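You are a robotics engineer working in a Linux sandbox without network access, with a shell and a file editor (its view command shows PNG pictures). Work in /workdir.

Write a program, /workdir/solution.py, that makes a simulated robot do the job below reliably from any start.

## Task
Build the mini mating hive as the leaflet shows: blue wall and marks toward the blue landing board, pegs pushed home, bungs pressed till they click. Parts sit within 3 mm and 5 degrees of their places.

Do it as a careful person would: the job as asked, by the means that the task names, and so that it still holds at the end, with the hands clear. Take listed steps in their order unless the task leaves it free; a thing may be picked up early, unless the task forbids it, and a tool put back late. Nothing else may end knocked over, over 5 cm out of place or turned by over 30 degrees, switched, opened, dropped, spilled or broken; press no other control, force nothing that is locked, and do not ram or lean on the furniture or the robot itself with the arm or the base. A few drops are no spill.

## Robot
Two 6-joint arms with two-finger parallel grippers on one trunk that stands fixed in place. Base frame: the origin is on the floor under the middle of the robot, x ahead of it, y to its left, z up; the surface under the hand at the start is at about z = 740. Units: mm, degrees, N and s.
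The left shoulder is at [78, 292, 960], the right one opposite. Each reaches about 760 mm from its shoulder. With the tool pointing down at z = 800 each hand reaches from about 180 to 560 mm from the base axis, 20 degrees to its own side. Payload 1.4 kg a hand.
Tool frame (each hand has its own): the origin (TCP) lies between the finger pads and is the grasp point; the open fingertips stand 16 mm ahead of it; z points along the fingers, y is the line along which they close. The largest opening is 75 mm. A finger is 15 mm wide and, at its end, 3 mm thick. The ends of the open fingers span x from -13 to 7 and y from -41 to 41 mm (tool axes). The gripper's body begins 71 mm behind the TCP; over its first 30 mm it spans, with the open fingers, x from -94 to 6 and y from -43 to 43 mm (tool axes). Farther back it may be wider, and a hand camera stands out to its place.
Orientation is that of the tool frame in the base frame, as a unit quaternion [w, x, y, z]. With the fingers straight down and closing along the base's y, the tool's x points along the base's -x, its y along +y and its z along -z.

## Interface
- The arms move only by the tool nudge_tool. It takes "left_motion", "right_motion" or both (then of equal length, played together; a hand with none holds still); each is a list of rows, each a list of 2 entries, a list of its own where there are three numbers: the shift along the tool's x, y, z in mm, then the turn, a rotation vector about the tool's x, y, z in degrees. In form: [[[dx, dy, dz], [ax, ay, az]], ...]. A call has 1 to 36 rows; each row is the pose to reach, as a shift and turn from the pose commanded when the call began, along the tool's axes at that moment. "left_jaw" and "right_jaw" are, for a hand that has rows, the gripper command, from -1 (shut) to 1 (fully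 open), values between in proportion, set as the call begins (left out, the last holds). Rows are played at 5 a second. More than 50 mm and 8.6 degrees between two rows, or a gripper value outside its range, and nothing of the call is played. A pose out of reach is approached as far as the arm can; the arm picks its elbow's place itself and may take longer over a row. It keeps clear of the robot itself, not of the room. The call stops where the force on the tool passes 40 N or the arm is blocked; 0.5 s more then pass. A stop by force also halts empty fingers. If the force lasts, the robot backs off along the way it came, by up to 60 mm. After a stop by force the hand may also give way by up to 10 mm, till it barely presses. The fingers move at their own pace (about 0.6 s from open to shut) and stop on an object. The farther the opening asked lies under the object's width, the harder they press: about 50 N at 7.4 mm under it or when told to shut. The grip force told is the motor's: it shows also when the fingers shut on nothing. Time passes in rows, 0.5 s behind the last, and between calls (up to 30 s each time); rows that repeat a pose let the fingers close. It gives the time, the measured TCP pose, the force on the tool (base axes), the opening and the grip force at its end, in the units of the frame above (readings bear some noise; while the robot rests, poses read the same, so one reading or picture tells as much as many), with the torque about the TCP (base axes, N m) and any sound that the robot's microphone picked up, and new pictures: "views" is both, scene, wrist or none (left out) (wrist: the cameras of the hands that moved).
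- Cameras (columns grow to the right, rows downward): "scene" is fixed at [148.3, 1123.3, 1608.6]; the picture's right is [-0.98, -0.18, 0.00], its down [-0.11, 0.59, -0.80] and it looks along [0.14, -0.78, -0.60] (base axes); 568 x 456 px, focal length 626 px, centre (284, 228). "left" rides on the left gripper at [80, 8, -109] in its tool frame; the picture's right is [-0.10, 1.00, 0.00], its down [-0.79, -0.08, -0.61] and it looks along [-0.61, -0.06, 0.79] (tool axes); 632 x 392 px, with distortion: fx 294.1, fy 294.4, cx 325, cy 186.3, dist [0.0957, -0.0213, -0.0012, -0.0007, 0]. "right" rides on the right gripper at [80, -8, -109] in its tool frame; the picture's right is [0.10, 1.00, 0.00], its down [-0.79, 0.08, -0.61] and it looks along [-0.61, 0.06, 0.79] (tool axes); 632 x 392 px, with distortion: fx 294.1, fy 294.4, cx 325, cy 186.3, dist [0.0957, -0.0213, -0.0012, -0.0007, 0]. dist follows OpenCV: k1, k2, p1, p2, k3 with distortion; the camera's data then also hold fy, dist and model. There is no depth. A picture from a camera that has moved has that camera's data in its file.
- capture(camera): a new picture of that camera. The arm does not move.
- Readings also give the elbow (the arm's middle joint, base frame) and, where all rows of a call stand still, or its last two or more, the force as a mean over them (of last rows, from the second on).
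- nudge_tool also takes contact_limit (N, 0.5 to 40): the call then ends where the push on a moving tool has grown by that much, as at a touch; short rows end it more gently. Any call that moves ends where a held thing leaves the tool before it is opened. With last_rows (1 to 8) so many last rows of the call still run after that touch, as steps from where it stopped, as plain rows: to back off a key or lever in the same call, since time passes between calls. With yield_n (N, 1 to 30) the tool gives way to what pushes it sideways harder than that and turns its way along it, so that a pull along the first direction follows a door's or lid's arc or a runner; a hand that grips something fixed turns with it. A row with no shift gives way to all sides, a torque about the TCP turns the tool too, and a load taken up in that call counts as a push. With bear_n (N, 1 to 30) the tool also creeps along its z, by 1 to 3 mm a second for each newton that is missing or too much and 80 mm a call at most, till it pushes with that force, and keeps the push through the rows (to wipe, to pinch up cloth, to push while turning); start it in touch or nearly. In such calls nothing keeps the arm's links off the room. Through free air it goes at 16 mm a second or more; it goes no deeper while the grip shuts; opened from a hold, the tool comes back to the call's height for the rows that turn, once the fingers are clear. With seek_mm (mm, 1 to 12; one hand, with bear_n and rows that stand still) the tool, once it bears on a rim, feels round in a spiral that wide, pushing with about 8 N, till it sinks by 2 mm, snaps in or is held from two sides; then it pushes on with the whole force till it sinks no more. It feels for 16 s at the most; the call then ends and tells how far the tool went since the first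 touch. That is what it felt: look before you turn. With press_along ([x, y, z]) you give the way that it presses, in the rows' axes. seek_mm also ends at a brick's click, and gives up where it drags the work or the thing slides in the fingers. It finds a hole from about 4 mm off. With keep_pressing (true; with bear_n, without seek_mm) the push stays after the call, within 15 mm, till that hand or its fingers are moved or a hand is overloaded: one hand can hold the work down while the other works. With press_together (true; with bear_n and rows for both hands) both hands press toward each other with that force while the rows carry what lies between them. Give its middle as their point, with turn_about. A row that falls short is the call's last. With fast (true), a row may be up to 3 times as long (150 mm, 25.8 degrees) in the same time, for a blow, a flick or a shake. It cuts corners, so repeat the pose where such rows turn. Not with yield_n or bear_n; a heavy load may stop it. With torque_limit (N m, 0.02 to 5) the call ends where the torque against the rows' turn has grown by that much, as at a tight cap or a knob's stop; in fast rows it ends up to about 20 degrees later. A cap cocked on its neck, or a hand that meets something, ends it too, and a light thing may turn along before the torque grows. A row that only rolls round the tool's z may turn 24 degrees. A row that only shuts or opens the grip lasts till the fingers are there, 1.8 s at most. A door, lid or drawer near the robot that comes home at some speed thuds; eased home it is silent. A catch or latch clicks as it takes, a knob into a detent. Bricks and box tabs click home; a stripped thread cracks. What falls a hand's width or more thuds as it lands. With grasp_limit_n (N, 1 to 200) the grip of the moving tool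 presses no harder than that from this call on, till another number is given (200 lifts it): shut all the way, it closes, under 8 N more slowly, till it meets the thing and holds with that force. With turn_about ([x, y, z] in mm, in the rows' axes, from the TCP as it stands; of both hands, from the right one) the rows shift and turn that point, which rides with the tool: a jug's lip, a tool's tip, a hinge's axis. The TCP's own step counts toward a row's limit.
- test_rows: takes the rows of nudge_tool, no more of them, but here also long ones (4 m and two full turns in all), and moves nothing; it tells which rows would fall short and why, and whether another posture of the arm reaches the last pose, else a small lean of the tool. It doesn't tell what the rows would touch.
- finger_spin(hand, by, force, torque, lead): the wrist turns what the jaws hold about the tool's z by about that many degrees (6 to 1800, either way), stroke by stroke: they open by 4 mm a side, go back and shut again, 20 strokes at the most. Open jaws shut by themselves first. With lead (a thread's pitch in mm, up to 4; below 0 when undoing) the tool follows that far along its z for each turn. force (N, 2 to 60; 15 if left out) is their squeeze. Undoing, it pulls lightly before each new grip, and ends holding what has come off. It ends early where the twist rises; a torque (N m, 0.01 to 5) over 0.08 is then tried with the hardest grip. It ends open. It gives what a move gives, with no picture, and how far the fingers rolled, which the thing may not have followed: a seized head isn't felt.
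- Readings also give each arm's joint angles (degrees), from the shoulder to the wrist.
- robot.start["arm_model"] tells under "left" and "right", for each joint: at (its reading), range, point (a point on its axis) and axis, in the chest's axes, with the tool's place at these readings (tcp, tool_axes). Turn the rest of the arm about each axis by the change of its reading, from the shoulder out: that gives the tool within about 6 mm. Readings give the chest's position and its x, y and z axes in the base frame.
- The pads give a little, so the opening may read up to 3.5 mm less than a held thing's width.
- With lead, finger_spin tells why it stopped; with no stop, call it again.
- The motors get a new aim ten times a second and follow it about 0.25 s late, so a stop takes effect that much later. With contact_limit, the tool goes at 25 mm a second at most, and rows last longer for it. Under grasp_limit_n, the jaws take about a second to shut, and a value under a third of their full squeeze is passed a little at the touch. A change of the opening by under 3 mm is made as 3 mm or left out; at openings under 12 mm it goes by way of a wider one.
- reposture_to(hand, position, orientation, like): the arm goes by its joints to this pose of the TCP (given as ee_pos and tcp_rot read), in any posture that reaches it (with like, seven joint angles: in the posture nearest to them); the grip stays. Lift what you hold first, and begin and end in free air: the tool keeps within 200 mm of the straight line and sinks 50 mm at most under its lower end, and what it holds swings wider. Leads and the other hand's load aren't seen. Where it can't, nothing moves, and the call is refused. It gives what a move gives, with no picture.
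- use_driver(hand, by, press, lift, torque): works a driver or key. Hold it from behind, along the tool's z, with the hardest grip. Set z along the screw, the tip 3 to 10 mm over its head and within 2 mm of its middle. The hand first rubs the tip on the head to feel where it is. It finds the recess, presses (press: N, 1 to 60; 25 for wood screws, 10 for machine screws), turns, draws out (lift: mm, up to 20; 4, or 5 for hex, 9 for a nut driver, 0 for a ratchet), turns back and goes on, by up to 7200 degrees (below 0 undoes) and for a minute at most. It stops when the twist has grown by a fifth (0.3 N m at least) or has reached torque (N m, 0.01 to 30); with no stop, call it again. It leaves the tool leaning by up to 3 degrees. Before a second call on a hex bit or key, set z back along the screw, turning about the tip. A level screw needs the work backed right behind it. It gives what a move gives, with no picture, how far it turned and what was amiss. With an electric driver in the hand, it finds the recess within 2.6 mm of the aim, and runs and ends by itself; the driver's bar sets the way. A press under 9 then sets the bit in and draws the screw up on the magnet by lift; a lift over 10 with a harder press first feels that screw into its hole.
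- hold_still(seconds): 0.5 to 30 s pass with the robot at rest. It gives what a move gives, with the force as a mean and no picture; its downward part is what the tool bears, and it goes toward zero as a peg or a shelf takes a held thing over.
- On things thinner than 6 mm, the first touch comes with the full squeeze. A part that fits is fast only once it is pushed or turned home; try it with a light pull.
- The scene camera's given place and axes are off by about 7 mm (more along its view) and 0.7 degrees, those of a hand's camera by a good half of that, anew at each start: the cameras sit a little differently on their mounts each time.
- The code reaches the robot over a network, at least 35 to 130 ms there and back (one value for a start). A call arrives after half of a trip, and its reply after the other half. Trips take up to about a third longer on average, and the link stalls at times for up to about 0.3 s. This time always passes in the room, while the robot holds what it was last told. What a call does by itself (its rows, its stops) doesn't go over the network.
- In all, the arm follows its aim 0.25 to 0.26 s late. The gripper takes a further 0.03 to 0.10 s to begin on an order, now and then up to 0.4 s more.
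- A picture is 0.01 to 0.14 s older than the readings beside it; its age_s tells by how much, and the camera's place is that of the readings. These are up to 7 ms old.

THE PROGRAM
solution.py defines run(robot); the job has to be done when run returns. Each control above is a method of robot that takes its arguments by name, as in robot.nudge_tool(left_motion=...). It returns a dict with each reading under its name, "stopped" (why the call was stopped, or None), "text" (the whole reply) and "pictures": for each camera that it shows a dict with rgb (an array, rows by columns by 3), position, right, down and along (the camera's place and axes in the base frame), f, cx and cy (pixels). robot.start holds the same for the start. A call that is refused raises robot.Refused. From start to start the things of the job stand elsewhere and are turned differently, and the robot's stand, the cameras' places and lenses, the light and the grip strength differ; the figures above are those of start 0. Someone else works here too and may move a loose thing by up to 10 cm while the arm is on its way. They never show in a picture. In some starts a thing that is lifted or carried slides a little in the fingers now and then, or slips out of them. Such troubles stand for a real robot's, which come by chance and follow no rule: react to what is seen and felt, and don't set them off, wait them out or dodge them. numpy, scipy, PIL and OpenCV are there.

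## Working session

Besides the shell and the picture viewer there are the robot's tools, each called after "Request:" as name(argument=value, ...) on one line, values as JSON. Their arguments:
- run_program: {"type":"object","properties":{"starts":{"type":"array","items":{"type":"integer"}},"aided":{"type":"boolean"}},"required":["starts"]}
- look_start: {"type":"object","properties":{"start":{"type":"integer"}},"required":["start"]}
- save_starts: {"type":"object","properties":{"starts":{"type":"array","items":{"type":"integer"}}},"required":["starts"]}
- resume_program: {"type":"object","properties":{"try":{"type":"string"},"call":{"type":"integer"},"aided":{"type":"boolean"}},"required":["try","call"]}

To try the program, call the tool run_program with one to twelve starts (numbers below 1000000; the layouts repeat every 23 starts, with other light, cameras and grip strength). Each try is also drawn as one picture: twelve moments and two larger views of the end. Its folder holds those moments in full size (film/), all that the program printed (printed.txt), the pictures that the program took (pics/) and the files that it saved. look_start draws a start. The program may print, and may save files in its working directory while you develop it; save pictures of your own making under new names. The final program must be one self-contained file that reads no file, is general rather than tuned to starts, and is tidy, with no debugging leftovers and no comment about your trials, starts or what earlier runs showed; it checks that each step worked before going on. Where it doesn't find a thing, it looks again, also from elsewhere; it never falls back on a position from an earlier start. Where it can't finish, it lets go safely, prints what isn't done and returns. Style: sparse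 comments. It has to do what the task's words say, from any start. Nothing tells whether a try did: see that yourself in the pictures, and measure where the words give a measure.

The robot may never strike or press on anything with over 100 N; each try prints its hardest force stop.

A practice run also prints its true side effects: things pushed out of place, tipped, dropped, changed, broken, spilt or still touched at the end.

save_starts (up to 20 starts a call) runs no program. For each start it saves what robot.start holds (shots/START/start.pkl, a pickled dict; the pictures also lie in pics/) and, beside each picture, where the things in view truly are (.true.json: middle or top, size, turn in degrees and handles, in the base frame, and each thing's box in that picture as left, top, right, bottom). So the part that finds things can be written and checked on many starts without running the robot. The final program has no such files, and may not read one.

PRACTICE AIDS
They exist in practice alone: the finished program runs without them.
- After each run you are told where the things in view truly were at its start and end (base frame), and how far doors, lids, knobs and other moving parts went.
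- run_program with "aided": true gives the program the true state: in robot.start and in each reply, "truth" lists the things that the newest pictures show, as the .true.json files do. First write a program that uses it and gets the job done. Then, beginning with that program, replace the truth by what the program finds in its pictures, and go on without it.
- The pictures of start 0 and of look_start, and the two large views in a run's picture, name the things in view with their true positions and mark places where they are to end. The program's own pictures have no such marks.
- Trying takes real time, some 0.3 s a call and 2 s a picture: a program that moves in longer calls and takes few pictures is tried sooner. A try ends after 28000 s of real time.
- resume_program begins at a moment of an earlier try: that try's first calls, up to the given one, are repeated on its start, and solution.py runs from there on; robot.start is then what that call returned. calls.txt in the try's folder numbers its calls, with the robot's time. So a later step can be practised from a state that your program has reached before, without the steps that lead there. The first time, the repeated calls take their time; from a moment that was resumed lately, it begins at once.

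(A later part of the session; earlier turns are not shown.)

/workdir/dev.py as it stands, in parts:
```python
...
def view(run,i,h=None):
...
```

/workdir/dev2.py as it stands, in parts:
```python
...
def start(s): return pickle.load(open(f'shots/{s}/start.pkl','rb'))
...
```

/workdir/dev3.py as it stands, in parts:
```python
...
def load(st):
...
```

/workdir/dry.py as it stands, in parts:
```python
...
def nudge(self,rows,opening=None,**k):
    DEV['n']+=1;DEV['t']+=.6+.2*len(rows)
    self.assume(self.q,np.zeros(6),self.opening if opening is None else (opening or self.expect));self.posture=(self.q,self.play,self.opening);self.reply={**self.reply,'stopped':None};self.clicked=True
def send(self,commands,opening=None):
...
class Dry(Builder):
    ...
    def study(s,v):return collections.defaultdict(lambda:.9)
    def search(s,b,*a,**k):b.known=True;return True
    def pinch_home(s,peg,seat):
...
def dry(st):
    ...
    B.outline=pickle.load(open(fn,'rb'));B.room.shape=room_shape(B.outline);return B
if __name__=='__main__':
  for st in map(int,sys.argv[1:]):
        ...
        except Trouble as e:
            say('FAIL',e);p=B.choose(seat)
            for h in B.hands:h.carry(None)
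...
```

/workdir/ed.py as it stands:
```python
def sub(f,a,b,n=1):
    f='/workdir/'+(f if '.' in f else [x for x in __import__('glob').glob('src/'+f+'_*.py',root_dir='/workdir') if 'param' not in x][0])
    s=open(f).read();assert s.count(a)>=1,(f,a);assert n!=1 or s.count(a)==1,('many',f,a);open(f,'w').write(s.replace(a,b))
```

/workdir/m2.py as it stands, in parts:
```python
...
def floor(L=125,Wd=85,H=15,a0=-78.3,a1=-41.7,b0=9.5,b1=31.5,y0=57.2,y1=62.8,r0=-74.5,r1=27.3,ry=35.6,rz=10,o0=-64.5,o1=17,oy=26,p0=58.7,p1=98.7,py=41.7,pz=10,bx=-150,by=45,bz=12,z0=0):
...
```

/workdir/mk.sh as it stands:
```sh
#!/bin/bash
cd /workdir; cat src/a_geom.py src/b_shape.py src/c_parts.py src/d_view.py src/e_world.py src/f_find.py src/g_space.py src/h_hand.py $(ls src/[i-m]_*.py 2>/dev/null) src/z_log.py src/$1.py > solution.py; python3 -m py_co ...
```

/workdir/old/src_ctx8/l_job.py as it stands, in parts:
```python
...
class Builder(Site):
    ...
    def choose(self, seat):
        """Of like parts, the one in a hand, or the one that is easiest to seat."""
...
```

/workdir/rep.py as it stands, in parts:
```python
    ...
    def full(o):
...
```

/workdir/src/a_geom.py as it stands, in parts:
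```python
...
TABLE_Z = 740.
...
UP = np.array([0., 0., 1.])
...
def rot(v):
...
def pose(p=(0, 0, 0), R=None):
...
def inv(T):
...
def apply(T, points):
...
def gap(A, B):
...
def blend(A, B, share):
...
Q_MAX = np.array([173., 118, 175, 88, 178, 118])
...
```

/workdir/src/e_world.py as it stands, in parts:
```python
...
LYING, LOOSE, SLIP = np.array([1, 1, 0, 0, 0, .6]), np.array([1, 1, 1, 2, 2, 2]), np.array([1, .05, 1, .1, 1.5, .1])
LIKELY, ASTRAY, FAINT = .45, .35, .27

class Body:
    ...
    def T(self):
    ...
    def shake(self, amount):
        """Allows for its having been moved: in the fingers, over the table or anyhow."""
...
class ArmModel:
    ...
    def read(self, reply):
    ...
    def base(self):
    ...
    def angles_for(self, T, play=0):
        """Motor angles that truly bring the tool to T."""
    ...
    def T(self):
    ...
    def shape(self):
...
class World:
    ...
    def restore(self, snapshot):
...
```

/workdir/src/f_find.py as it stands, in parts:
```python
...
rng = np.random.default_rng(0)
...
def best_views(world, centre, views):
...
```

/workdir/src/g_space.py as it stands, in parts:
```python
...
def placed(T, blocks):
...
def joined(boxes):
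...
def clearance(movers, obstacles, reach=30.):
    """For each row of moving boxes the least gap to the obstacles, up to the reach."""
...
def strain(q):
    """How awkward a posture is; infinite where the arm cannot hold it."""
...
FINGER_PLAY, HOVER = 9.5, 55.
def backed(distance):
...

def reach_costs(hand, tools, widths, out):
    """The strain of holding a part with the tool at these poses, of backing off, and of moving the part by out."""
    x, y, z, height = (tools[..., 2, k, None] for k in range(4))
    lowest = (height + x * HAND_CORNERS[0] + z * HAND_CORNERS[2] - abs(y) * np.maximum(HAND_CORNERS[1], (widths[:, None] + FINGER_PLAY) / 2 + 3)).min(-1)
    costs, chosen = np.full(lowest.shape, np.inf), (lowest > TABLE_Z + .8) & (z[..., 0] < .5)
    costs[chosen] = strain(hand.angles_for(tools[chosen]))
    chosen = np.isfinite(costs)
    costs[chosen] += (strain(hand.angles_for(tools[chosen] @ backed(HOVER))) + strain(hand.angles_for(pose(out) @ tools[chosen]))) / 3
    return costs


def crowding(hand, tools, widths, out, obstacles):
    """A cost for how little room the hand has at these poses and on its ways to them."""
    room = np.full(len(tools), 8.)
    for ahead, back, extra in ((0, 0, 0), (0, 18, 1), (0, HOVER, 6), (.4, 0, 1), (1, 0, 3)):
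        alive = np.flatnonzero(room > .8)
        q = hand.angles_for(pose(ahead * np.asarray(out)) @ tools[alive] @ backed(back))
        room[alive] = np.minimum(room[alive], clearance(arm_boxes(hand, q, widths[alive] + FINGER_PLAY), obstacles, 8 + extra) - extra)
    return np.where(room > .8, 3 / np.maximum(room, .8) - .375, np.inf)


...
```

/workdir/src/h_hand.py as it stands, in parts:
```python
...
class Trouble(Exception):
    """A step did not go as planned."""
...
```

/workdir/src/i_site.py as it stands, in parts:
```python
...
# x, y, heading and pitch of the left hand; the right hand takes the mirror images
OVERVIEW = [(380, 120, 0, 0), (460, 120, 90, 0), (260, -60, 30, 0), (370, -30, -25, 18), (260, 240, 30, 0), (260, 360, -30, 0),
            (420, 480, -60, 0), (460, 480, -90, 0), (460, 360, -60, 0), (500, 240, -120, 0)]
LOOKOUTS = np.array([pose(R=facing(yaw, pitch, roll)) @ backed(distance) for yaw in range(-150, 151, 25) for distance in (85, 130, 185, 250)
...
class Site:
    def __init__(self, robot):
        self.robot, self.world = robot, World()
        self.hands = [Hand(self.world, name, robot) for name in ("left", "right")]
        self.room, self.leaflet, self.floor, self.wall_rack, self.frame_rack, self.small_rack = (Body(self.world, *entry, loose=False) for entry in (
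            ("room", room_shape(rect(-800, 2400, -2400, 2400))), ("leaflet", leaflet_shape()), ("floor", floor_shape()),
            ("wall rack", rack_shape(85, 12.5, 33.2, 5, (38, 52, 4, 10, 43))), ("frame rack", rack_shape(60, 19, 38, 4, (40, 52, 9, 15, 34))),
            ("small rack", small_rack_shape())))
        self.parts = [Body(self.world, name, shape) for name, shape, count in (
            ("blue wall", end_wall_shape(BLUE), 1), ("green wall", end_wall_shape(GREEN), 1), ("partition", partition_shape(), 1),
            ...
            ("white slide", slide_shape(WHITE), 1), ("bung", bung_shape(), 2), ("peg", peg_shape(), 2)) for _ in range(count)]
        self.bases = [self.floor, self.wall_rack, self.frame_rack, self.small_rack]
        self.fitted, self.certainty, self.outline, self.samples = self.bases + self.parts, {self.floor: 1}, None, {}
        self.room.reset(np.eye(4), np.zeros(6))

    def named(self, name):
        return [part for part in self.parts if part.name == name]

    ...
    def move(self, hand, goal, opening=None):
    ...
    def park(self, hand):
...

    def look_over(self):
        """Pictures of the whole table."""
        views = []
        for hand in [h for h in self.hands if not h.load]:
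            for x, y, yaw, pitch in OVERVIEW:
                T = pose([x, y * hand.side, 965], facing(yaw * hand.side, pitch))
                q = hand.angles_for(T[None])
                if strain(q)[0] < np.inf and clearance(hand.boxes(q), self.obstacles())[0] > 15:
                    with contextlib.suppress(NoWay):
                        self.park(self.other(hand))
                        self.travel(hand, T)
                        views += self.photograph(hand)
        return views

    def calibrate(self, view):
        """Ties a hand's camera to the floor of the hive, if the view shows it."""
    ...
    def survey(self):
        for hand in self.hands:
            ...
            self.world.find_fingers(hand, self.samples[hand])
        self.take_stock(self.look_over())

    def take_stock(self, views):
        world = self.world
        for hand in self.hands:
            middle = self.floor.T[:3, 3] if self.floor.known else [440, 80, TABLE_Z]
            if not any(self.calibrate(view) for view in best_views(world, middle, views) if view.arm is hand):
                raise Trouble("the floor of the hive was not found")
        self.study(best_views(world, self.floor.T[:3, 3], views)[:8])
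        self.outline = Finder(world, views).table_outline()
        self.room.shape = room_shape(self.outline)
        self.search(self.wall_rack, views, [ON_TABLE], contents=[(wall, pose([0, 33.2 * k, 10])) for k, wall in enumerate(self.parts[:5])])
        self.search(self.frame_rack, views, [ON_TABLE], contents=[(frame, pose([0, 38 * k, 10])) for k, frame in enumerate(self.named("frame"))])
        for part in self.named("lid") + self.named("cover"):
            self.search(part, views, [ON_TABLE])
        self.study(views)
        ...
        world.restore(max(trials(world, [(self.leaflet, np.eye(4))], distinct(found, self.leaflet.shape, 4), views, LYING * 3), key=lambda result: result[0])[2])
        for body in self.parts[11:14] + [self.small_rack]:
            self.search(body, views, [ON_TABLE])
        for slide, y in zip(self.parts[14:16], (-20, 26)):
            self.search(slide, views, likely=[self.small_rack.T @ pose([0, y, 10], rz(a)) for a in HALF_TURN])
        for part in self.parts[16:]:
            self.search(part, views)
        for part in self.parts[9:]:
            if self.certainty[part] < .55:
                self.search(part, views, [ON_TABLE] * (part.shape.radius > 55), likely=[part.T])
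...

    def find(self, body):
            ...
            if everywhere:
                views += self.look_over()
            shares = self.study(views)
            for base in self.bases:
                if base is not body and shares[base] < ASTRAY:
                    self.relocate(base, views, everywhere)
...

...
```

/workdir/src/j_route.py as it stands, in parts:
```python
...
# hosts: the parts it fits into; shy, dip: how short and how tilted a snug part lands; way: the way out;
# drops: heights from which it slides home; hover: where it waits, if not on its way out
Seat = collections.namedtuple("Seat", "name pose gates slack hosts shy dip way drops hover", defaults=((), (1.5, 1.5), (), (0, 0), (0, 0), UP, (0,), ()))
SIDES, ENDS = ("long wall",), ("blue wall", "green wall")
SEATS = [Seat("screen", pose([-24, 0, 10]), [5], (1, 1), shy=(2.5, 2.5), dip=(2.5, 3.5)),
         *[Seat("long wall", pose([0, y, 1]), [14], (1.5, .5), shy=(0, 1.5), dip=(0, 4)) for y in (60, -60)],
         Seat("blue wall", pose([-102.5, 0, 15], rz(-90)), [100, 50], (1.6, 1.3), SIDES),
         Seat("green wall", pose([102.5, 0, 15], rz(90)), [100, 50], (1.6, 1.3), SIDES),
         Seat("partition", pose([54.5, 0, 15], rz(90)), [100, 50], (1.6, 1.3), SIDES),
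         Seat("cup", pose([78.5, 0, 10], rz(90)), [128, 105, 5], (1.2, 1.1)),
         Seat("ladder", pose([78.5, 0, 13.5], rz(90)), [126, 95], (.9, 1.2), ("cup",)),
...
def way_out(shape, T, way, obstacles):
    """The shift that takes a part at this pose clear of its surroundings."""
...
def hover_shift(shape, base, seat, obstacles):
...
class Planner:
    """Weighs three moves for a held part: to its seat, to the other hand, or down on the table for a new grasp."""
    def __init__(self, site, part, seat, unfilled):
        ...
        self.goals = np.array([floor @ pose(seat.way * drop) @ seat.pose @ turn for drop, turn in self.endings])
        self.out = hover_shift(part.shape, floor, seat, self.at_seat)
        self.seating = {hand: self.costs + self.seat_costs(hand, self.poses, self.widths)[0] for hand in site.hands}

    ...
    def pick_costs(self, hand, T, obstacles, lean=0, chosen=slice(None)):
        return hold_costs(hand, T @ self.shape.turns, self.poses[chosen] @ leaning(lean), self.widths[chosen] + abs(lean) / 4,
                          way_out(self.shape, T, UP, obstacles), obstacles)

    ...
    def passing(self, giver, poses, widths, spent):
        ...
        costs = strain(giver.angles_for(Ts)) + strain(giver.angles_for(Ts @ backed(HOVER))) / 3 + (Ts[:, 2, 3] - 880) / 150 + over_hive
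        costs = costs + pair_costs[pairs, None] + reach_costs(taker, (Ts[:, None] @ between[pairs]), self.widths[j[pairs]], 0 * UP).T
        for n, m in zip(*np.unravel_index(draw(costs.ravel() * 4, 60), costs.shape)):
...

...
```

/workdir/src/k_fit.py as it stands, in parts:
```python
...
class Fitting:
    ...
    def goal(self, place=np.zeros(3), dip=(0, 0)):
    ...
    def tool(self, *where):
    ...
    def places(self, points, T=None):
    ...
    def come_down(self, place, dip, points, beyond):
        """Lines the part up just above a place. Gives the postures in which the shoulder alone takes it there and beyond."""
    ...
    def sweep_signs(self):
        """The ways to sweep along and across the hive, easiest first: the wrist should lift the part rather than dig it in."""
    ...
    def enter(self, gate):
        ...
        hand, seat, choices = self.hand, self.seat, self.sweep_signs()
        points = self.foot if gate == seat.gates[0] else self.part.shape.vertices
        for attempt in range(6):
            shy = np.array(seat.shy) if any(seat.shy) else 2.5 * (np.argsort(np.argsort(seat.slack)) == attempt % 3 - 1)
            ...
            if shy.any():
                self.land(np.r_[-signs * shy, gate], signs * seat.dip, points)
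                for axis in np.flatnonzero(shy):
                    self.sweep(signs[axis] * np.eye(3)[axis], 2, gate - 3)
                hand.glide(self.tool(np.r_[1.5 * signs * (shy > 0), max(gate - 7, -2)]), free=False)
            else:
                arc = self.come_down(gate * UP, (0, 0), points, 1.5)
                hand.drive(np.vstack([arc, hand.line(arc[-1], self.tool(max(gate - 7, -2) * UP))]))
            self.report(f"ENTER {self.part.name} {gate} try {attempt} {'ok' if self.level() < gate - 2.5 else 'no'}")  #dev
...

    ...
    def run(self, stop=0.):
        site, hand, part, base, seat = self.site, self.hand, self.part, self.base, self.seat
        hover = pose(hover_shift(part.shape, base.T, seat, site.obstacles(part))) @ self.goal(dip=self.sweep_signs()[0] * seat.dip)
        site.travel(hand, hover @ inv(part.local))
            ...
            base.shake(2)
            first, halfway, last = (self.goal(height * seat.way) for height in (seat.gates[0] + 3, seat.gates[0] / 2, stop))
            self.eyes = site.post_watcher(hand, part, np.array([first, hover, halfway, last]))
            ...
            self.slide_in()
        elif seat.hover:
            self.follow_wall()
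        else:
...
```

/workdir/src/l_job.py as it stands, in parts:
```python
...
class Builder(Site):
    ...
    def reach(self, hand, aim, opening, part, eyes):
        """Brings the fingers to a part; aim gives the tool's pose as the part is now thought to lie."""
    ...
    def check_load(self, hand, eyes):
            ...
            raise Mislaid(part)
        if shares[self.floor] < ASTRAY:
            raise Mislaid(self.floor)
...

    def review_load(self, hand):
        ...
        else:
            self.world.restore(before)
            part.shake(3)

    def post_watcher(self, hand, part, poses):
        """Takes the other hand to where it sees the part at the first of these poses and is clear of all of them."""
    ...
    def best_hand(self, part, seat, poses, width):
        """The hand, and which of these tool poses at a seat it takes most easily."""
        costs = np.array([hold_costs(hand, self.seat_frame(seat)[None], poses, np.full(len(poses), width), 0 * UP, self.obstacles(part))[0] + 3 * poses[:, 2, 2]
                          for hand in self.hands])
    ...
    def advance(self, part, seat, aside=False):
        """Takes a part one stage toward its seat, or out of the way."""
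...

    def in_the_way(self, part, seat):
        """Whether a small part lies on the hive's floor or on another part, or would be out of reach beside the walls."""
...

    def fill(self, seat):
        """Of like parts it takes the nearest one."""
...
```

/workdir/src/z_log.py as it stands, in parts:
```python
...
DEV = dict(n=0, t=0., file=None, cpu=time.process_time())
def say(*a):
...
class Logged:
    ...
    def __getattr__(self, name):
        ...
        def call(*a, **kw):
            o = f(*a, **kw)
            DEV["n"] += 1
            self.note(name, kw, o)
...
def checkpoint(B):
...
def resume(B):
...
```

```bash
cd /workdir && python3 - <<'EOF'
from ed import sub
sub('l','''            self.world.restore(before)
            part.shake(3)
''','''            self.world.restore(before)
            part.shake(3)
        self.certainty[part] = 1
''')
sub('l','if shares[self.floor] < ASTRAY:','if shares[self.floor] < self.floor.least - .1:')
sub('i','shares[base] < ASTRAY','shares[base] < base.least - .1')
sub('e','LIKELY, ASTRAY, FAINT = .45, .35, .27','LIKELY, FAINT = .45, .27')
s=open('src/l_job.py').read()
a=s.index('    def in_the_way(');b=s.index('    def fill(')
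s=s[:a]+'''    def lies_on_something(self, part):
        others = [placed(body.T, body.shape.blocks) for body in self.parts + [self.floor] if body is not part and body.known]
        return clearance(placed(part.T[None], part.shape.blocks), joined(others))[0] < 4

    def gets_hemmed_in(self, part, seat):
        planner = Planner(self, part, seat, self.unfilled)
        now, later = (min(planner.pick_costs(hand, part.T, obstacles)[0].min() for hand in self.hands) for obstacles in (planner.obstacles, planner.at_seat))
        return later > now + 3

    def clear_site(self):
        """Moves small parts that lie on the hive's floor or on other parts, or that the walls would put out of reach."""
        for part in self.small_parts[::-1]:
            self.persist(part, lambda: True, None)
            seat, lay = next(s for s in SEATS if s.name == part.name), part.T
            if self.lies_on_something(part) or self.gets_hemmed_in(part, seat):
                say("aside", part.name)  #dev
                self.persist(part, lambda: gap(lay, part.T)[0] > 25 and not self.lies_on_something(part), lambda: self.advance(part, seat, True))

'''+s[b:]+'''
    def stand_clear(self):
        """Lays down what is still held and takes the hands away."""
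        for hand in self.hands:
            part = hand.load
            if part:
                with contextlib.suppress(Trouble):
                    seat = next(s for s in self.unfilled if s.name == part.name)
                    self.persist(part, lambda: True, lambda: self.advance(part, seat, True))
        for hand in self.hands * 2:
            with contextlib.suppress(Trouble):
                self.park(hand)
'''
s=s.replace("            self.persist(part, lambda: True, None)\n","")
open('src/l_job.py','w').write(s)
sub('i','''        self.bases = [''','''        self.small_parts = [part for part in self.parts if part.shape.radius < 55 and part.name not in ("slide",)]
        self.bases = [''')
sub('i','''[part for part in self.parts if part.shape.radius < 55 and part.name not in ("slide",)]''','''self.named("yellow slide", "white slide", "bung", "peg")''')
sub('i','''    def named(self, name):
        return [part for part in self.parts if part.name == name]''','''    def named(self, *names):
        return [part for part in self.parts if part.name in names]''')
sub('i','enumerate(self.parts[:5])','enumerate(self.named("blue wall", "green wall", "partition", "long wall"))')
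sub('i','self.named("lid") + self.named("cover")','self.named("lid", "cover")')
sub('i','self.parts[11:14] + [self.small_rack]','self.named("cup", "ladder", "screen") + [self.small_rack]')
sub('i','zip(self.parts[14:16], (-20, 26))','zip(self.named("yellow slide", "white slide"), (-20, 26))')
sub('i','for part in self.parts[16:]:','for part in self.named("bung", "peg"):')
sub('i','''        for part in self.parts[9:]:
            if self.certainty[part] < .55:''','''        for part in self.parts:
            if self.certainty.setdefault(part, 1) < .55:''')
sub('i','''    def look_over(self):
        """Pictures of the whole table."""''','''    def look_over(self, scatter=0):
        """Pictures of the whole table; with scatter, from new places."""''')
sub('i','''            for x, y, yaw, pitch in OVERVIEW:
''','''            for x, y, yaw, pitch in OVERVIEW + scatter * rng.uniform(-1, 1, OVERVIEW.shape) * [1, 1, 1, 0]:
''')
sub('i','''OVERVIEW = [(380, 120, 0, 0), (460, 120, 90, 0), (260, -60, 30, 0), (370, -30, -25, 18), (260, 240, 30, 0), (260, 360, -30, 0),
            (420, 480, -60, 0), (460, 480, -90, 0), (460, 360, -60, 0), (500, 240, -120, 0)]''','''OVERVIEW = np.array([(380, 120, 0, 0), (460, 120, 90, 0), (260, -60, 30, 0), (370, -30, -25, 18), (260, 240, 30, 0), (260, 360, -30, 0),
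                     (420, 480, -60, 0), (460, 480, -90, 0), (460, 360, -60, 0), (500, 240, -120, 0)])''')
sub('i','''                if strain(q)[0] < np.inf and clearance''','''                if (q < Q_MAX).all() and clearance''')
sub('i','views += self.look_over()','views += self.look_over(25)')
sub('i','''        self.take_stock(self.look_over())

    def take_stock(self, views):
        world = self.world
        for hand in self.hands:
            middle = self.floor.T[:3, 3] if self.floor.known else [440, 80, TABLE_Z]
            if not any(self.calibrate(view) for view in best_views(world, middle, views) if view.arm is hand):
                raise Trouble("the floor of the hive was not found")
''','''        views = []
        for scatter in (0, 25, 40):
            views += self.look_over(scatter)
            if all(any(self.calibrate(view) for view in self.floor_views(views) if view.arm is hand) for hand in self.hands):
                return self.take_stock(views)
        raise Trouble("the floor of the hive was not found")

    def floor_views(self, views):
        return best_views(self.world, self.floor.T[:3, 3] if self.floor.known else [440, 80, TABLE_Z], views)

    def take_stock(self, views):
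        world = self.world
''')
sub('i','self.study(best_views(world, self.floor.T[:3, 3], views)[:8])','self.study(self.floor_views(views)[:8])')
open('src/t14.py','w').write('''
SKIP, CAP = (), 1750
class Cap(Exception): pass
def dev_build(B, failed):
    if len(B.unfilled) == len(SEATS):
        try: B.clear_site()
        except Trouble as e: say("FAIL clear", e); B.stand_clear()
        checkpoint(B)
    while B.unfilled:
        seat = B.unfilled[0]
        if seat.name in SKIP:
            B.unfilled.pop(0); continue
        try:
            B.fill(seat); say("DONE", seat.name); checkpoint(B)
        except Trouble as e:
            say("FAIL", seat.name, e); failed.append(seat.name)
            if "wall" in seat.name or len(failed) > 2: return
            B.stand_clear()
            if any(h.load for h in B.hands): return
            B.unfilled.pop(0)
    B.stand_clear()
def run(robot):
    B = Builder(Logged(robot)); failed = []
    recover, count = B.recover, collections.Counter()
    def limited(trouble):
        count[len(B.unfilled)] += 1
        if count[len(B.unfilled)] > 5:
            say(" TROUBLE", repr(trouble)); count[len(B.unfilled)] = 0; raise GiveUp
        recover(trouble)
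    class GiveUp(Exception): pass
    persist = B.persist
    def persist2(*a):
        try: persist(*a)
        except GiveUp: raise Trouble("gave up")
    B.recover, B.persist = limited, persist2
    try:
        if robot.start["t"] > 5: resume(B)
        else: B.survey(); checkpoint(B)
        dev_build(B, failed)
    except Exception as e:
        say(traceback.format_exc()); print(repr(e))
    print("seated", len(B.seated), "failed", failed, "cpu", round(time.process_time()))
''')
sub('z','''            o = f(*a, **kw)
''','''            if DEV["t"] > globals().get("CAP", 1e9): raise Cap
            o = f(*a, **kw)
''')
s=open('dry.py').read()
s=s.replace("p=B.choose(seat)","p=next(p for p in B.named(seat.name) if p not in B.seated)").replace("def search(s,b,*a,**k):b.known=True;return True","def search(s,b,*a,**k):b.known=True;s.certainty[b]=1;return True")
s=s.replace("self.reply={**self.reply,'stopped':None}","self.reply={**self.reply,'stopped':None};self.adrift=False")
open('dry.py','w').write(s)
EOF
./mk.sh t14 && (timeout 560 python3 dry.py 0 1 4 5 7 8 > /tmp/d1.txt 2>&1 & timeout 560 python3 dry.py 12 15 17 19 2 3 > /tmp/d2.txt 2>&1; wait); cat /tmp/d1.txt /tmp/d2.txt | cut -c1-700
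```

```text
0 cpu28 t1000 pics262 ASIDE peg:L11>lay ASIDE bun:R9>lay scr:L1 lon:L1x2 blu:L1 gre:L2 par:L1 cup:R3 lad:R2 fra:R2x3 fra:R5/8 yel:L3 whi:L10>pass cov:L2 lid:L1 peg:L2 peg:R11>pass bun:L1 bun:R1
1 cpu41 t990 pics260 ASIDE T(bung cannot be grasped)x11 **FAIL scr:L1 lon:L1x2 blu:L1 gre:L1 par:L1 cup:R8>pass lad:R3 fra:L6/-8 fra:R5 fra:R4 fra:R2 yel:L3 whi:R4 cov:L2 lid:L0 peg:L6/8 peg:R8/14 bun:R9>pass bun:L6
4 cpu39 t1008 pics249 ASIDE bun:R25>lay scr:L1 lon:L5/8 lon:L4/-8 blu:L1 gre:L9/-14 par:L1 cup:R3 lad:R2 fra:R3 fra:R2x2 fra:R1 yel:L2 whi:R2 cov:L2 lid:L1 peg:L3 peg:R2 bun:L1 T(ree way for the right arm)x2 bun:R10>pass
5 cpu22 t1012 pics253 ASIDE peg:R14>lay scr:L2 lon:L6/8 lon:L1 blu:L1 gre:L8>pass par:L1 cup:R6/8 lad:R2 fra:R2x3 fra:R1 yel:R13/-8>pass whi:L9>pass cov:R2 lid:L1 peg:L5 peg:R1 bun:L2 bun:R2
7 cpu37 t1201 pics295 ASIDE bun:R9>lay scr:L1 lon:L7/14 lon:L9/20 blu:L1 gre:L7/-8 par:L6/8 cup:R26>layx3 cup:R25>layx9 **FAIL lad:R2 fra:R3 fra:R2x2 fra:R3 yel:L4 whi:R3 cov:L2 lid:L2 peg:L2 peg:R12>lay peg:R2 bun:L2 bun:R2
8 cpu43 t1259 pics301 ASIDE bun:L15/14>lay ASIDE bun:L35/-20>lay scr:L1 lon:L13/-8>pass lon:L6/14 blu:L1 gre:L2 par:L1 cup:R26>lay cup:R25>layx11 **FAIL lad:R2 fra:R5 fra:R3x2 fra:R2 yel:L4 whi:R2 cov:L2 lid:L1 peg:L4 peg:R2 bun:L1 bun:L10>pass
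12 cpu50 t1319 pics307 ASIDE whi:R27>lay ASIDE yel:R26>lay scr:L1 lon:L14/-8>pass lon:L8/14 blu:L1 gre:L5/-8 par:L1 cup:R25>lay cup:L25>layx7 cup:R25>layx4 **FAIL lad:R11/32 fra:R9>pass fra:R5 fra:R6/8 fra:R7/8 yel:R8>pass whi:R12>pass cov:L2 lid:L1 peg:R13>pass peg:R5 bun:L1 bun:R2
15 cpu28 t1006 pics260 ASIDE T(white slide cannot be graspe)x11 **FAIL scr:L1 lon:L9/-20 lon:L8/26 blu:L1 gre:L5/-8 par:L6/14 cup:R18/-20>pass lad:R3 fra:L6/-8 fra:R5 fra:R7/8 fra:R9/14 yel:R9>pass whi:R13>pass cov:R9>pass lid:L1 peg:L2 peg:R2 bun:L1 bun:L2
17 cpu46 t1262 pics298 ASIDE bun:L19/32>lay ASIDE bun:R9>lay scr:L1 lon:R11>pass lon:L7/-14 blu:L1 gre:L9>pass par:L2 cup:R27>lay cup:R25>layx5 cup:L25>layx2 cup:R25>layx4 **FAIL lad:R2 fra:R3 fra:R2x2 fra:R5/8 yel:L2 T(white slide cannot be graspe)x11 **FAIL cov:L2 lid:L1 peg:R9>pass peg:R2 bun:R2 bun:L2
19 cpu29 t1148 pics279 ASIDE peg:L9>lay ASIDE bun:R9>lay ASIDE bun:L10>lay scr:L2 lon:L1 lon:L2 blu:L1 gre:L9/-20 par:L1 cup:R16/-20>pass lad:R3 fra:L2 fra:L1 fra:L2x2 yel:L30>lay yel:R8>pass whi:R4 cov:L1 lid:L0 peg:L8/8>lay peg:L2 peg:L1 bun:L1 bun:L0
2 cpu31 t1101 pics264 ASIDE peg:R29/-8>lay ASIDE bun:L9>lay ASIDE whi:R36/-32>lay scr:L1 lon:L5/8 lon:L5/-8 blu:L1 gre:L9>pass T(ree way for the left arm)>pass par:L1 cup:R9>pass lad:R2 fra:L3 fra:R5 fra:R3 fra:R2 yel:L3 whi:R14>lay whi:L5 cov:L2 lid:L1 peg:L3 peg:R2 bun:L1 bun:L7
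3 cpu32 t1105 pics277 ASIDE peg:R25>lay ASIDE bun:R25>lay ASIDE whi:L14>lay ASIDE yel:R12>lay scr:L1 lon:L1x2 blu:L1 gre:L1 par:L1 cup:R11>lay cup:L3 lad:R2 fra:R3 fra:R2 fra:R1x2 yel:R4 whi:L5 cov:L2 lid:L0 peg:L2 peg:R2 bun:L1 bun:R10>lay bun:R9>lay bun:R9>pass
```

```bash
cd /workdir && cat > /tmp/e3.py <<'EOF'
from ed import sub
sub('g','''def reach_costs(hand, tools, widths, out):
    """The strain of holding a part with the tool at these poses, of backing off, and of moving the part by out."""''','''def way_between(T, end):
    """The motions that take a part from a pose part of the way, and all the way, to another."""
    return np.array([blend(T, end, .4), end]) @ inv(T)


def lifting(height):
    return way_between(np.eye(4), pose(height * UP))


def reach_costs(hand, tools, widths, out):
    """The strain of holding a part with the tool at these poses, of backing off, and of taking the part along a way out."""''')
sub('g','pose(out) @ tools[chosen]','out[1] @ tools[chosen]')
sub('g','''    for ahead, back, extra in ((0, 0, 0), (0, 18, 1), (0, HOVER, 6), (.4, 0, 1), (1, 0, 3)):
        alive = np.flatnonzero(room > .8)
        q = hand.angles_for(pose(ahead * np.asarray(out)) @ tools[alive] @ backed(back))''','''    for moved, back, extra in ((np.eye(4), 0, 0), (np.eye(4), 18, 1), (np.eye(4), HOVER, 6), (out[0], 0, 1), (out[1], 0, 3)):
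        alive = np.flatnonzero(room > .8)
        q = hand.angles_for(moved @ tools[alive] @ backed(back))''')
sub('j','25 * UP','lifting(25)',0)
sub('j','self.widths[j[pairs]], 0 * UP)','self.widths[j[pairs]], lifting(0))')
sub('l','width), 0 * UP, self','width), lifting(0), self')
sub('j','way_out(self.shape, T, UP, obstacles), obstacles)','lifting(way_out(self.shape, T, UP, obstacles)[2]), obstacles)')
sub('j','''self.out = hover_shift(part.shape, floor, seat, self.at_seat)''','''home, tilt = floor @ seat.pose, floor[:3, :3] @ [-seat.tilt, 0, 0]
        self.out = way_between(home, pose(home[:3, 3] + hover_shift(part.shape, floor, seat, self.at_seat), rot(tilt) @ home[:3, :3]))''')
sub('j','''# drops: heights from which it slides home; hover: where it waits, if not on its way out
Seat = collections.namedtuple("Seat", "name pose gates slack hosts shy dip way drops hover", defaults=((), (1.5, 1.5), (), (0, 0), (0, 0), UP, (0,), ()))''',
'''# drops: heights from which it slides home; hover: where it waits, if not on its way out; tilt: its dip across the hive while it is high up
Seat = collections.namedtuple("Seat", "name pose gates slack hosts shy dip way drops hover tilt",
                              defaults=((), (1.5, 1.5), (), (0, 0), (0, 0), UP, (0,), (), 0))''')
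sub('j','[128, 105, 5], (1.2, 1.1)),','[128, 105, 5], (1.2, 1.1), hover=(0, 0, 150), tilt=-14),')
sub('k','''        points = self.foot if gate == seat.gates[0] else self.part.shape.vertices
''','''        points, tilt = self.foot if gate == seat.gates[0] else self.part.shape.vertices, np.array([0, seat.tilt * (gate > 50)])
        deep = max(gate - 7, -2) - np.ptp(self.places(self.foot, self.goal(dip=tilt))[:, 2]) / 2
''')
sub('k','gate], signs * seat.dip, points)','gate], signs * seat.dip + tilt, points)')
sub('k','(shy > 0), max(gate - 7, -2)]), free=False)','(shy > 0), deep], tilt), free=False)')
sub('k','''self.come_down(gate * UP, (0, 0), points, 1.5)''','''self.come_down(gate * UP, tilt, points, 1.5)''')
sub('k','self.tool(max(gate - 7, -2) * UP))]))','self.tool(deep * UP, tilt))]))')
sub('k','self.sweep_signs()[0] * seat.dip)','self.sweep_signs()[0] * seat.dip + [0, seat.tilt])')
sub('k','elif seat.hover:','elif "slide" in part.name:')
sub('k','first, halfway, last = (self.goal(height * seat.way) for','first, halfway, last = (self.goal(height * seat.way, (0, seat.tilt * height / seat.gates[0])) for')
EOF
python3 /tmp/e3.py && ./mk.sh t14 && (timeout 560 python3 dry.py 7 8 3 > /tmp/d1.txt 2>&1 & timeout 560 python3 dry.py 12 17 19 > /tmp/d2.txt 2>&1; wait); cat /tmp/d1.txt /tmp/d2.txt | cut -c1-700; cat mont.py | head -20; ls shots/1 shots/1/pics
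```

```text
7 cpu23 t983 pics252 ASIDE bun:R9>lay scr:L1 lon:L7/14 lon:L9/20 blu:L1 gre:L7/-8 par:L6/8 cup:R10/26 lad:R2 fra:R3 fra:R2x2 fra:R3 yel:L4 whi:R3 cov:L2 lid:L2 peg:L2 peg:R12>lay peg:R2 bun:L1 bun:R2
8 cpu39 t1049 pics256 ASIDE bun:L16/14>lay ASIDE bun:L35/-20>lay T(ree way for the left arm)>layx3 scr:L1 lon:L13/-8>pass lon:L6/14 blu:L1 gre:L2 par:L1 cup:R9>pass lad:R2 fra:R5 fra:R3x2 fra:R2 yel:L4 whi:R2 cov:L2 lid:L1 peg:L4 peg:R2 bun:L1 bun:L10>pass
Traceback (most recent call last):
  File "/workdir/dry.py", line 48, in <module>
    try:B.clear_site()
        ~~~~~~~~~~~~^^
  File "src/l_job.py", line 283, in clear_site
    self.persist(part, lambda: gap(lay, part.T)[0] > 25 and not self.lies_on_something(part), lambda: self.advance(part, seat, True))
    ~~~~~~~~~~~~^^^^^^^^^^^^^^^^^^^^^^^^^^^^^^^^^^^^^^^^^^^^^^^^^^^^^^^^^^^^^^^^^^^^^^^^^^^^^^^^^^^^^^^^^^^^^^^^^^^^^^^^^^^^^^^^^^^^^
  File "src/l_job.py", line 263, in persist
    stage()
    ~~~~~^^
  File "src/l_job.py", line 283, in <lambda>
    self.persist(part, lambda: gap(lay, part.T)[0] > 25 and not self.lies_on_something(part), lambda: self.advance(part, seat, True))
                                                                                                      ~~~~~~~~~~~~^^^^^^^^^^^^^^^^^^
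  File "src/l_job.py", line 216, in advance
    Fitting(self, hand, self.room, Seat(part.name, move.details)).run()
    ~~~~~~~~~~~~~~~~~~~~~~~~~~~~~~~~~~~~~~~~~~~~~~~~~~~~~~~~~~~~~~~~~^^
  File "/workdir/dry.py", line 26, in run1
    try:return run0(s,*a)
               ~~~~^^^^^^
  File "src/k_fit.py", line 173, in run
    self.follow_wall()
    ~~~~~~~~~~~~~~~~^^
  File "src/k_fit.py", line 106, in follow_wall
    hand, (gate,), outward = self.hand, self.seat.gates, unit(np.multiply(self.seat.hover, [1, 1, 0]))
                                                              ~~~~~~~~~~~^^^^^^^^^^^^^^^^^^^^^^^^^^^^
ValueError: operands could not be broadcast together with shapes (0,) (3,) 
Traceback (most recent call last):
  File "/workdir/dry.py", line 48, in <module>
    try:B.clear_site()
        ~~~~~~~~~~~~^^
  File "src/l_job.py", line 283, in clear_site
    self.persist(part, lambda: gap(lay, part.T)[0] > 25 and not self.lies_on_something(part), lambda: self.advance(part, seat, True))
    ~~~~~~~~~~~~^^^^^^^^^^^^^^^^^^^^^^^^^^^^^^^^^^^^^^^^^^^^^^^^^^^^^^^^^^^^^^^^^^^^^^^^^^^^^^^^^^^^^^^^^^^^^^^^^^^^^^^^^^^^^^^^^^^^^
  File "src/l_job.py", line 263, in persist
    stage()
    ~~~~~^^
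  File "src/l_job.py", line 283, in <lambda>
    self.persist(part, lambda: gap(lay, part.T)[0] > 25 and not self.lies_on_something(part), lambda: self.advance(part, seat, True))
                                                                                                      ~~~~~~~~~~~~^^^^^^^^^^^^^^^^^^
  File "src/l_job.py", line 216, in advance
    Fitting(self, hand, self.room, Seat(part.name, move.details)).run()
    ~~~~~~~~~~~~~~~~~~~~~~~~~~~~~~~~~~~~~~~~~~~~~~~~~~~~~~~~~~~~~~~~~^^
  File "/workdir/dry.py", line 26, in run1
    try:return run0(s,*a)
               ~~~~^^^^^^
  File "src/k_fit.py", line 173, in run
    self.follow_wall()
    ~~~~~~~~~~~~~~~~^^
  File "src/k_fit.py", line 106, in follow_wall
    hand, (gate,), outward = self.hand, self.seat.gates, unit(np.multiply(self.seat.hover, [1, 1, 0]))
                                                              ~~~~~~~~~~~^^^^^^^^^^^^^^^^^^^^^^^^^^^^
ValueError: operands could not be broadcast together with shapes (0,) (3,) 
import sys,pickle,cv2,numpy as np
run=sys.argv[1];idx=[int(i) for i in sys.argv[2].split(',')];s=float(sys.argv[3]);cols=int(sys.argv[4])
L=pickle.load(open(f'runs/{run}/log.pkl','rb'))
ims=[]
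for i in idx:
    im=L[i]['pictures'][L[i]['hand']]['rgb'][:,:,::-1]
    if len(sys.argv)>5:
        x0,y0,x1,y1=map(int,sys.argv[5:9]); im=im[y0:y1,x0:x1]
    im=cv2.resize(im,None,fx=s,fy=s,interpolation=cv2.INTER_CUBIC);cv2.putText(im,str(i),(5,20),0,.7,(0,255,255),2);ims.append(im)
while len(ims)%cols:ims.append(ims[0]*0)
cv2.imwrite('v/a.png',np.vstack([np.hstack(ims[r:r+cols]) for r in range(0,len(ims),cols)]))
shots/1:
pics
start.pkl

shots/1/pics:
000_left.json
000_left.png
000_left.true.json
000_right.json
000_right.png
000_right.true.json
000_scene.json
000_scene.png
000_scene.true.json
```

```bash
cd /workdir && python3 - <<'EOF'
from ed import sub
sub('l','Seat(part.name, move.details)','Seat("table", move.details)')
sub('k','elif "slide" in part.name:','elif "slide" in seat.name:')
sub('k','if self.part.name == "bung" and self.seat.gates:','if self.seat.name == "bung":')
EOF
./mk.sh t14; cat > sc.py <<'EOF'
# sc.py layouts... : top view sketch of surveyed layouts
exec(open('dry.py').read().split("if __name__")[0])
ims=[]
for st in map(int,sys.argv[1:]):
    B=dry(st);im=np.full((520,760,3),255,np.uint8);px=lambda p:np.int32(np.c_[380-p[:,1]*.72,520-(p[:,0]-100)*.8])
    cv2.polylines(im,[px(B.outline)],True,(0,0,0))
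    for b in sorted(B.world.bodies[1:],key=lambda b:apply(b.T,b.shape.vertices)[:,2].max()):
        for T,h in zip(*placed(b.T,b.shape.blocks)):
            P=apply(T,np.array(list(itertools.product((-1,1),repeat=3)))*h);H=cv2.convexHull(px(P))
            cv2.fillPoly(im,[H],b.shape.faces[0][2][::-1]);cv2.polylines(im,[H],True,(60,60,60))
    cv2.putText(im,str(st),(5,20),0,.7,(0,0,255),2);ims.append(im)
    print(st,[(b.name[:3],*apply(b.T,b.shape.centre).round().astype(int).tolist()) for b in B.small_parts+[B.floor]])
while len(ims)%2:ims.append(ims[0]*0)
cv2.imwrite('v/a.png',np.vstack([np.hstack(ims[r:r+2]) for r in range(0,len(ims),2)]))
EOF
rm -f v/a.png; python3 sc.py 1 15 17 8
```

```text
1 [('yel', 208, 109, 798), ('whi', 255, 110, 798), ('bun', 400, 291, 756), ('bun', 317, 79, 757), ('peg', 215, -5, 759), ('peg', 260, -11, 760), ('flo', 450, 140, 748)]
15 [('yel', 353, -52, 744), ('whi', 289, 183, 752), ('bun', 515, 300, 753), ('bun', 282, -65, 753), ('peg', 374, -107, 750), ('peg', 354, 5, 759), ('flo', 496, 131, 748)]
17 [('yel', 305, 23, 798), ('whi', 814, 318, 765), ('bun', 411, 162, 753), ('bun', 485, 63, 755), ('peg', 369, -86, 760), ('peg', 280, -102, 750), ('flo', 498, 31, 748)]
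8 [('yel', 316, 82, 798), ('whi', 362, 78, 798), ('bun', 593, 211, 757), ('bun', 408, 84, 756), ('peg', 396, -395, 749), ('peg', 316, -38, 760), ('flo', 510, 77, 748)]
```

View /workdir/v/a.png

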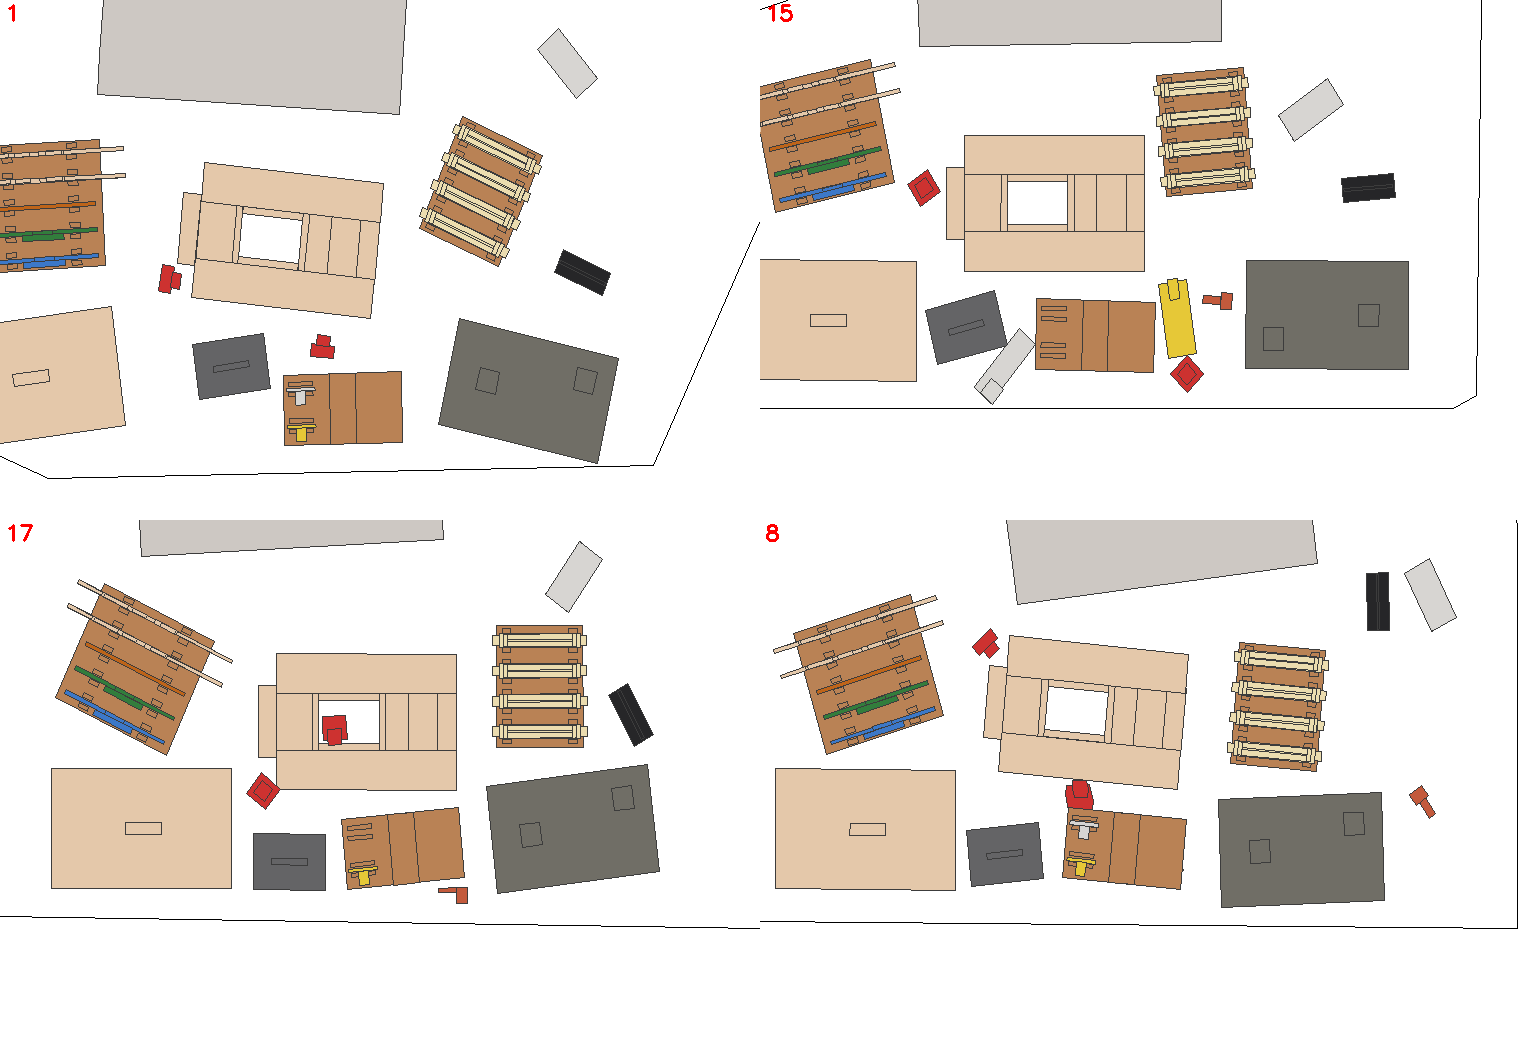

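```bash
cd /workdir && python3 - <<'EOF'
import json
for st in (17,15):
  for c in ('scene','left','right'):
    for t in json.load(open(f'shots/{st}/pics/000_{c}.true.json')):
        if isinstance(t,dict) and 'slide' in str(t.get('name','')):print(st,c,t)
EOF
head -c 600 shots/17/pics/000_scene.true.json; cat det.py; grep -n "def load" -A8 dev3.py
```

```text
{"time_s": 0.0, "things": [{"name": "hive floor", "centre": [495.0, 30.0, 747.0], "size": [275.0, 170.0, 15.0], "yaw": -90.0, "tilt": 0, "foot_top_z": [740.0, 755.0], "box": [237, 228, 323, 280]}, {"name": "long side wall", "centre": [590.0, 325.0, 807.0], "size": [236.0, 5.0, 114.0], "yaw": -115.0, "tilt": 0, "foot_top_z": [750.0, 863.0], "box": [269, 146, 278, 193]}, {"name": "long side wall", "centre": [620.0, 311.0, 807.0], "size": [236.0, 5.0, 114.0], "yaw": -115.0, "tilt": 0, "foot_top_z": [750.0, 863.0], "box": [280, 146, 287, 193]}, {"name": "entrance wall", "centre": [497.0, 369.0, 81exec(open('dev3.py').read())
def detect(st,verbose=True):
    W,V=survey(st);I=np.eye(4);B={};rep=[]
    for n,s in SHAPES().items():B[n]=Body(W,n,s,loose=not('rack' in n or n in('leaflet','room','floor')))
    B['room'].reset(I,np.zeros(6))
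    F=B['floor'];t0=time.time()
    for cand in ((2,3,4),(13,11)):
        for i in cand:
            v=V[i];before=W.snapshot();found=distinct(Finder(W,[v],[F]).search([(F.shape,I)],np.array([150,-300,755.]),(800,500,755),ON_TABLE@pose(R=rz(-90)),8.,turn=60),F.shape,3);s=0
            for _,T in found:
                if not F.known:F.reset(T,np.array(LYING)*[99,99,0,0,0,30])
                W.constrain(adjoint(inv(F.T))@(F.jacobian()-v.arm.jacobian(True)),untwist(inv(F.T)@T),[7,7,40,9,9,3])
                s=W.observe(v.arm,v)[F][0]
                if s>.7:break
                rep.append(f'FLOORFAIL{i}:{s:.2f}');W.restore(before)
            if s>.7:break
    for i in (2,3,4,13,11,5,14):W.recall(V[i]);W.observe(V[i].arm,V[i])
    outline=Finder(W,V).table_outline();B['room'].shape=room_shape(outline);W.outline=outline
    LOW,HIGH=np.r_[np.maximum(outline.min(0)-30,(100,-650)),741.],np.r_[np.minimum(outline.max(0),(860,720)),875.]
    again=[]
    def stage(n,usual,last=False,**k):
        t=time.time();sh=locate(W,B[n],V,LOW,HIGH,usual,**k);rep.append(f'{n[0]}{n[-1]} {sh*100:.0f}'+('*' if sh<.55 else ''))
        if sh<.55 and not last:again.append((n,(usual,True)))
    def allviews():
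        for v in V:W.recall(v);W.observe(v.arm,v,[b for b in W.bodies if b.name not in('leaflet','room')])
    stage('wall_rack',ON_TABLE,contents=[(B[n],pose([0,33.2*k,10])) for k,n in enumerate(('blue','green','orange','long0','long1'))])
    stage('frame_rack',ON_TABLE,contents=[(B[f'frame{k}'],pose([0,38*k,10])) for k in range(4)])
    stage('lid',ON_TABLE);stage('cover',ON_TABLE)
    allviews()
    Lf=B['leaflet'];found=Finder(W,V).search([(Lf.shape,I)],np.array([F.T[0,3]+60,LOW[1],725]),np.array([1000,HIGH[1],830]),ON_TABLE@pose(R=rz(-90)@rx(-33)),8.,turn=25)
    _,sh,state=max(trials(W,[(Lf,I)],distinct(found,Lf.shape,4),V,LYING*3),key=lambda r:r[0]);W.restore(state);rep.append('lt %.2f %.2f'%(found[0][0],sh)+str(np.round(apply(inv(F.T),Lf.T[:3,3])[:2]))+str(round(heading(Lf.T[:3,0]))))
    HIGH[2]-=30
    for n in('cup','ladder','screen','small_rack'):stage(n,ON_TABLE)
    for n,y in(('yellow',-20),('white',26)):stage(n,None,likely=[B['small_rack'].T@pose([0,y,10],rz(a)) for a in(0,180)])
    for n in('bung0','bung1','peg0','peg1'):stage(n,None)
    for n,k in again:stage(n,*k)
    allviews()
    for v in V:W.recall(v);v.C=v.arm.camera();v.own=[(v.arm.shape,inv(v.arm.mount()))]
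    if verbose:print(st,round(time.time()-t0),' '.join(rep),flush=True)
    return W,V,B
def ortho(W,V,B,x0=150,x1=760,y0=-520,y1=620,s=.9,z=750):
    X,Y=np.meshgrid(np.arange(x1,x0,-1/s),np.arange(y1,y0,-1/s),indexing='ij');P=np.stack([X,Y,X*0+z],-1);best=np.full(X.shape,-9.);im=np.zeros(X.shape+(3,),np.uint8);who=np.full(X.shape,-1);ov=[]
    for i,v in enumerate(V):
        Q=apply(inv(v.C),P);uv=v.pixels(Q).astype(np.float32);ok=(cv2.dilate((v.render(v.own)[1]>=0).astype(np.uint8),np.ones((9,9)))==0)&v.valid&~v.behind_hand
        d=v.C[:3,3]-P;n=norm(d,axis=2);sc=np.where((cv2.remap(ok.astype(np.uint8),uv[...,0],uv[...,1],0)>0)&(Q[...,2]>10)&(P[...,0]+d[...,0]*107/d[...,2]>165),d[...,2]/n-n/1500,-9)
        o=br(v.rgb).copy();o=cv2.resize(o,None,fx=2,fy=2);it=[(b.shape,inv(v.C)@b.T) for b in B.values() if b.known and b.name!='room' and v.may_show(b.shape,inv(v.C)@b.T)]
        for e in v.edges(it+v.own,range(len(it)),v.C[2,:3],2.):
            for p in e.uv:cv2.circle(o,(int(p[0]*2+1),int(p[1]*2+1)),1,(0,255,0),-1)
        m=sc>best;im[m]=cv2.remap(o,uv[...,0]*2+.5,uv[...,1]*2+.5,cv2.INTER_LINEAR)[m];best[m]=sc[m]
    return im
def save(st,W,V,B): pickle.dump(([v.C for v in V],{k:b.T for k,b in B.items()},[a.errors for a in W.arms]),open(f'v/det{st}.pkl','wb'))
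if __name__=='__main__':
    for st in map(int,sys.argv[1:]):
        W,V,B=detect(st);save(st,W,V,B);cv2.imwrite(f'v/o{st}.png',label(ortho(W,V,B),st)[:,:,::-1])
56:def load(st):
57-    W,V=survey(st);Cs,T,er=pickle.load(open(f'v/det{st}.pkl','rb'))
58-    for a,e in zip(W.arms,er):a.errors=e
59-    for v,C in zip(V,Cs):v.C=C;v.own=[(v.arm.shape,inv(v.arm.mount()))]
60-    return W,V,T
61-def SHAPES():return dict(floor=floor_shape(),wall_rack=rack_shape(85,12.5,33.2,5,(38,52,4,10,43)),blue=end_wall_shape(BLUE),green=end_wall_shape(GREEN),orange=partition_shape(),long0=long_wall_shape(),long1=long_wall_shape(),
62-        frame_rack=rack_shape(60,19,38,4,(40,52,9,15,34)),frame0=frame_shape(),frame1=frame_shape(),frame2=frame_shape(),frame3=frame_shape(),leaflet=leaflet_shape(),lid=lid_shape(),cover=cover_shape(),
63-        cup=cup_shape(),ladder=ladder_shape(),screen=screen_shape(),small_rack=small_rack_shape(),yellow=slide_shape(YELLOW),white=slide_shape(WHITE),bung0=bung_shape(),bung1=bung_shape(),peg0=peg_shape(),peg1=peg_shape(),room=room_shape(rect(-800,2400,-2400,2400)))
```

```bash
cd /workdir && python3 - <<'EOF'
import json,cv2
for st in (17,15):
  for c in ('scene','left','right'):
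    for t in json.load(open(f'shots/{st}/pics/000_{c}.true.json'))['things']:
        if 'slide' in t['name']:print(st,c,t['name'],t['centre'],t['size'],t['yaw'],t['tilt'])
im=cv2.imread('v/o17.png');print(im.shape);cv2.imwrite('v/a.png',im)
EOF
```

```text
17 scene entrance slide [302.0, 21.0, 798.0] [40.0, 20.0, 96.0] -84.0 1
17 scene vent slide [651.0, -92.0, 744.0] [40.0, 20.0, 96.0] -145.0 77
17 left entrance slide [302.0, 21.0, 798.0] [40.0, 20.0, 96.0] -84.0 1
17 left vent slide [651.0, -92.0, 744.0] [40.0, 20.0, 96.0] -145.0 77
17 right entrance slide [302.0, 21.0, 798.0] [40.0, 20.0, 96.0] -84.0 1
17 right vent slide [651.0, -92.0, 744.0] [40.0, 20.0, 96.0] -145.0 77
15 scene entrance slide [352.0, -52.0, 744.0] [40.0, 20.0, 96.0] 99.0 77
15 scene vent slide [287.0, 182.0, 752.0] [40.0, 20.0, 96.0] -133.0 90
15 left entrance slide [352.0, -52.0, 744.0] [40.0, 20.0, 96.0] 99.0 77
15 left vent slide [287.0, 182.0, 752.0] [40.0, 20.0, 96.0] -133.0 90
15 right entrance slide [352.0, -52.0, 744.0] [40.0, 20.0, 96.0] 99.0 77
15 right vent slide [287.0, 182.0, 752.0] [40.0, 20.0, 96.0] -133.0 90
(549, 1026, 3)
```

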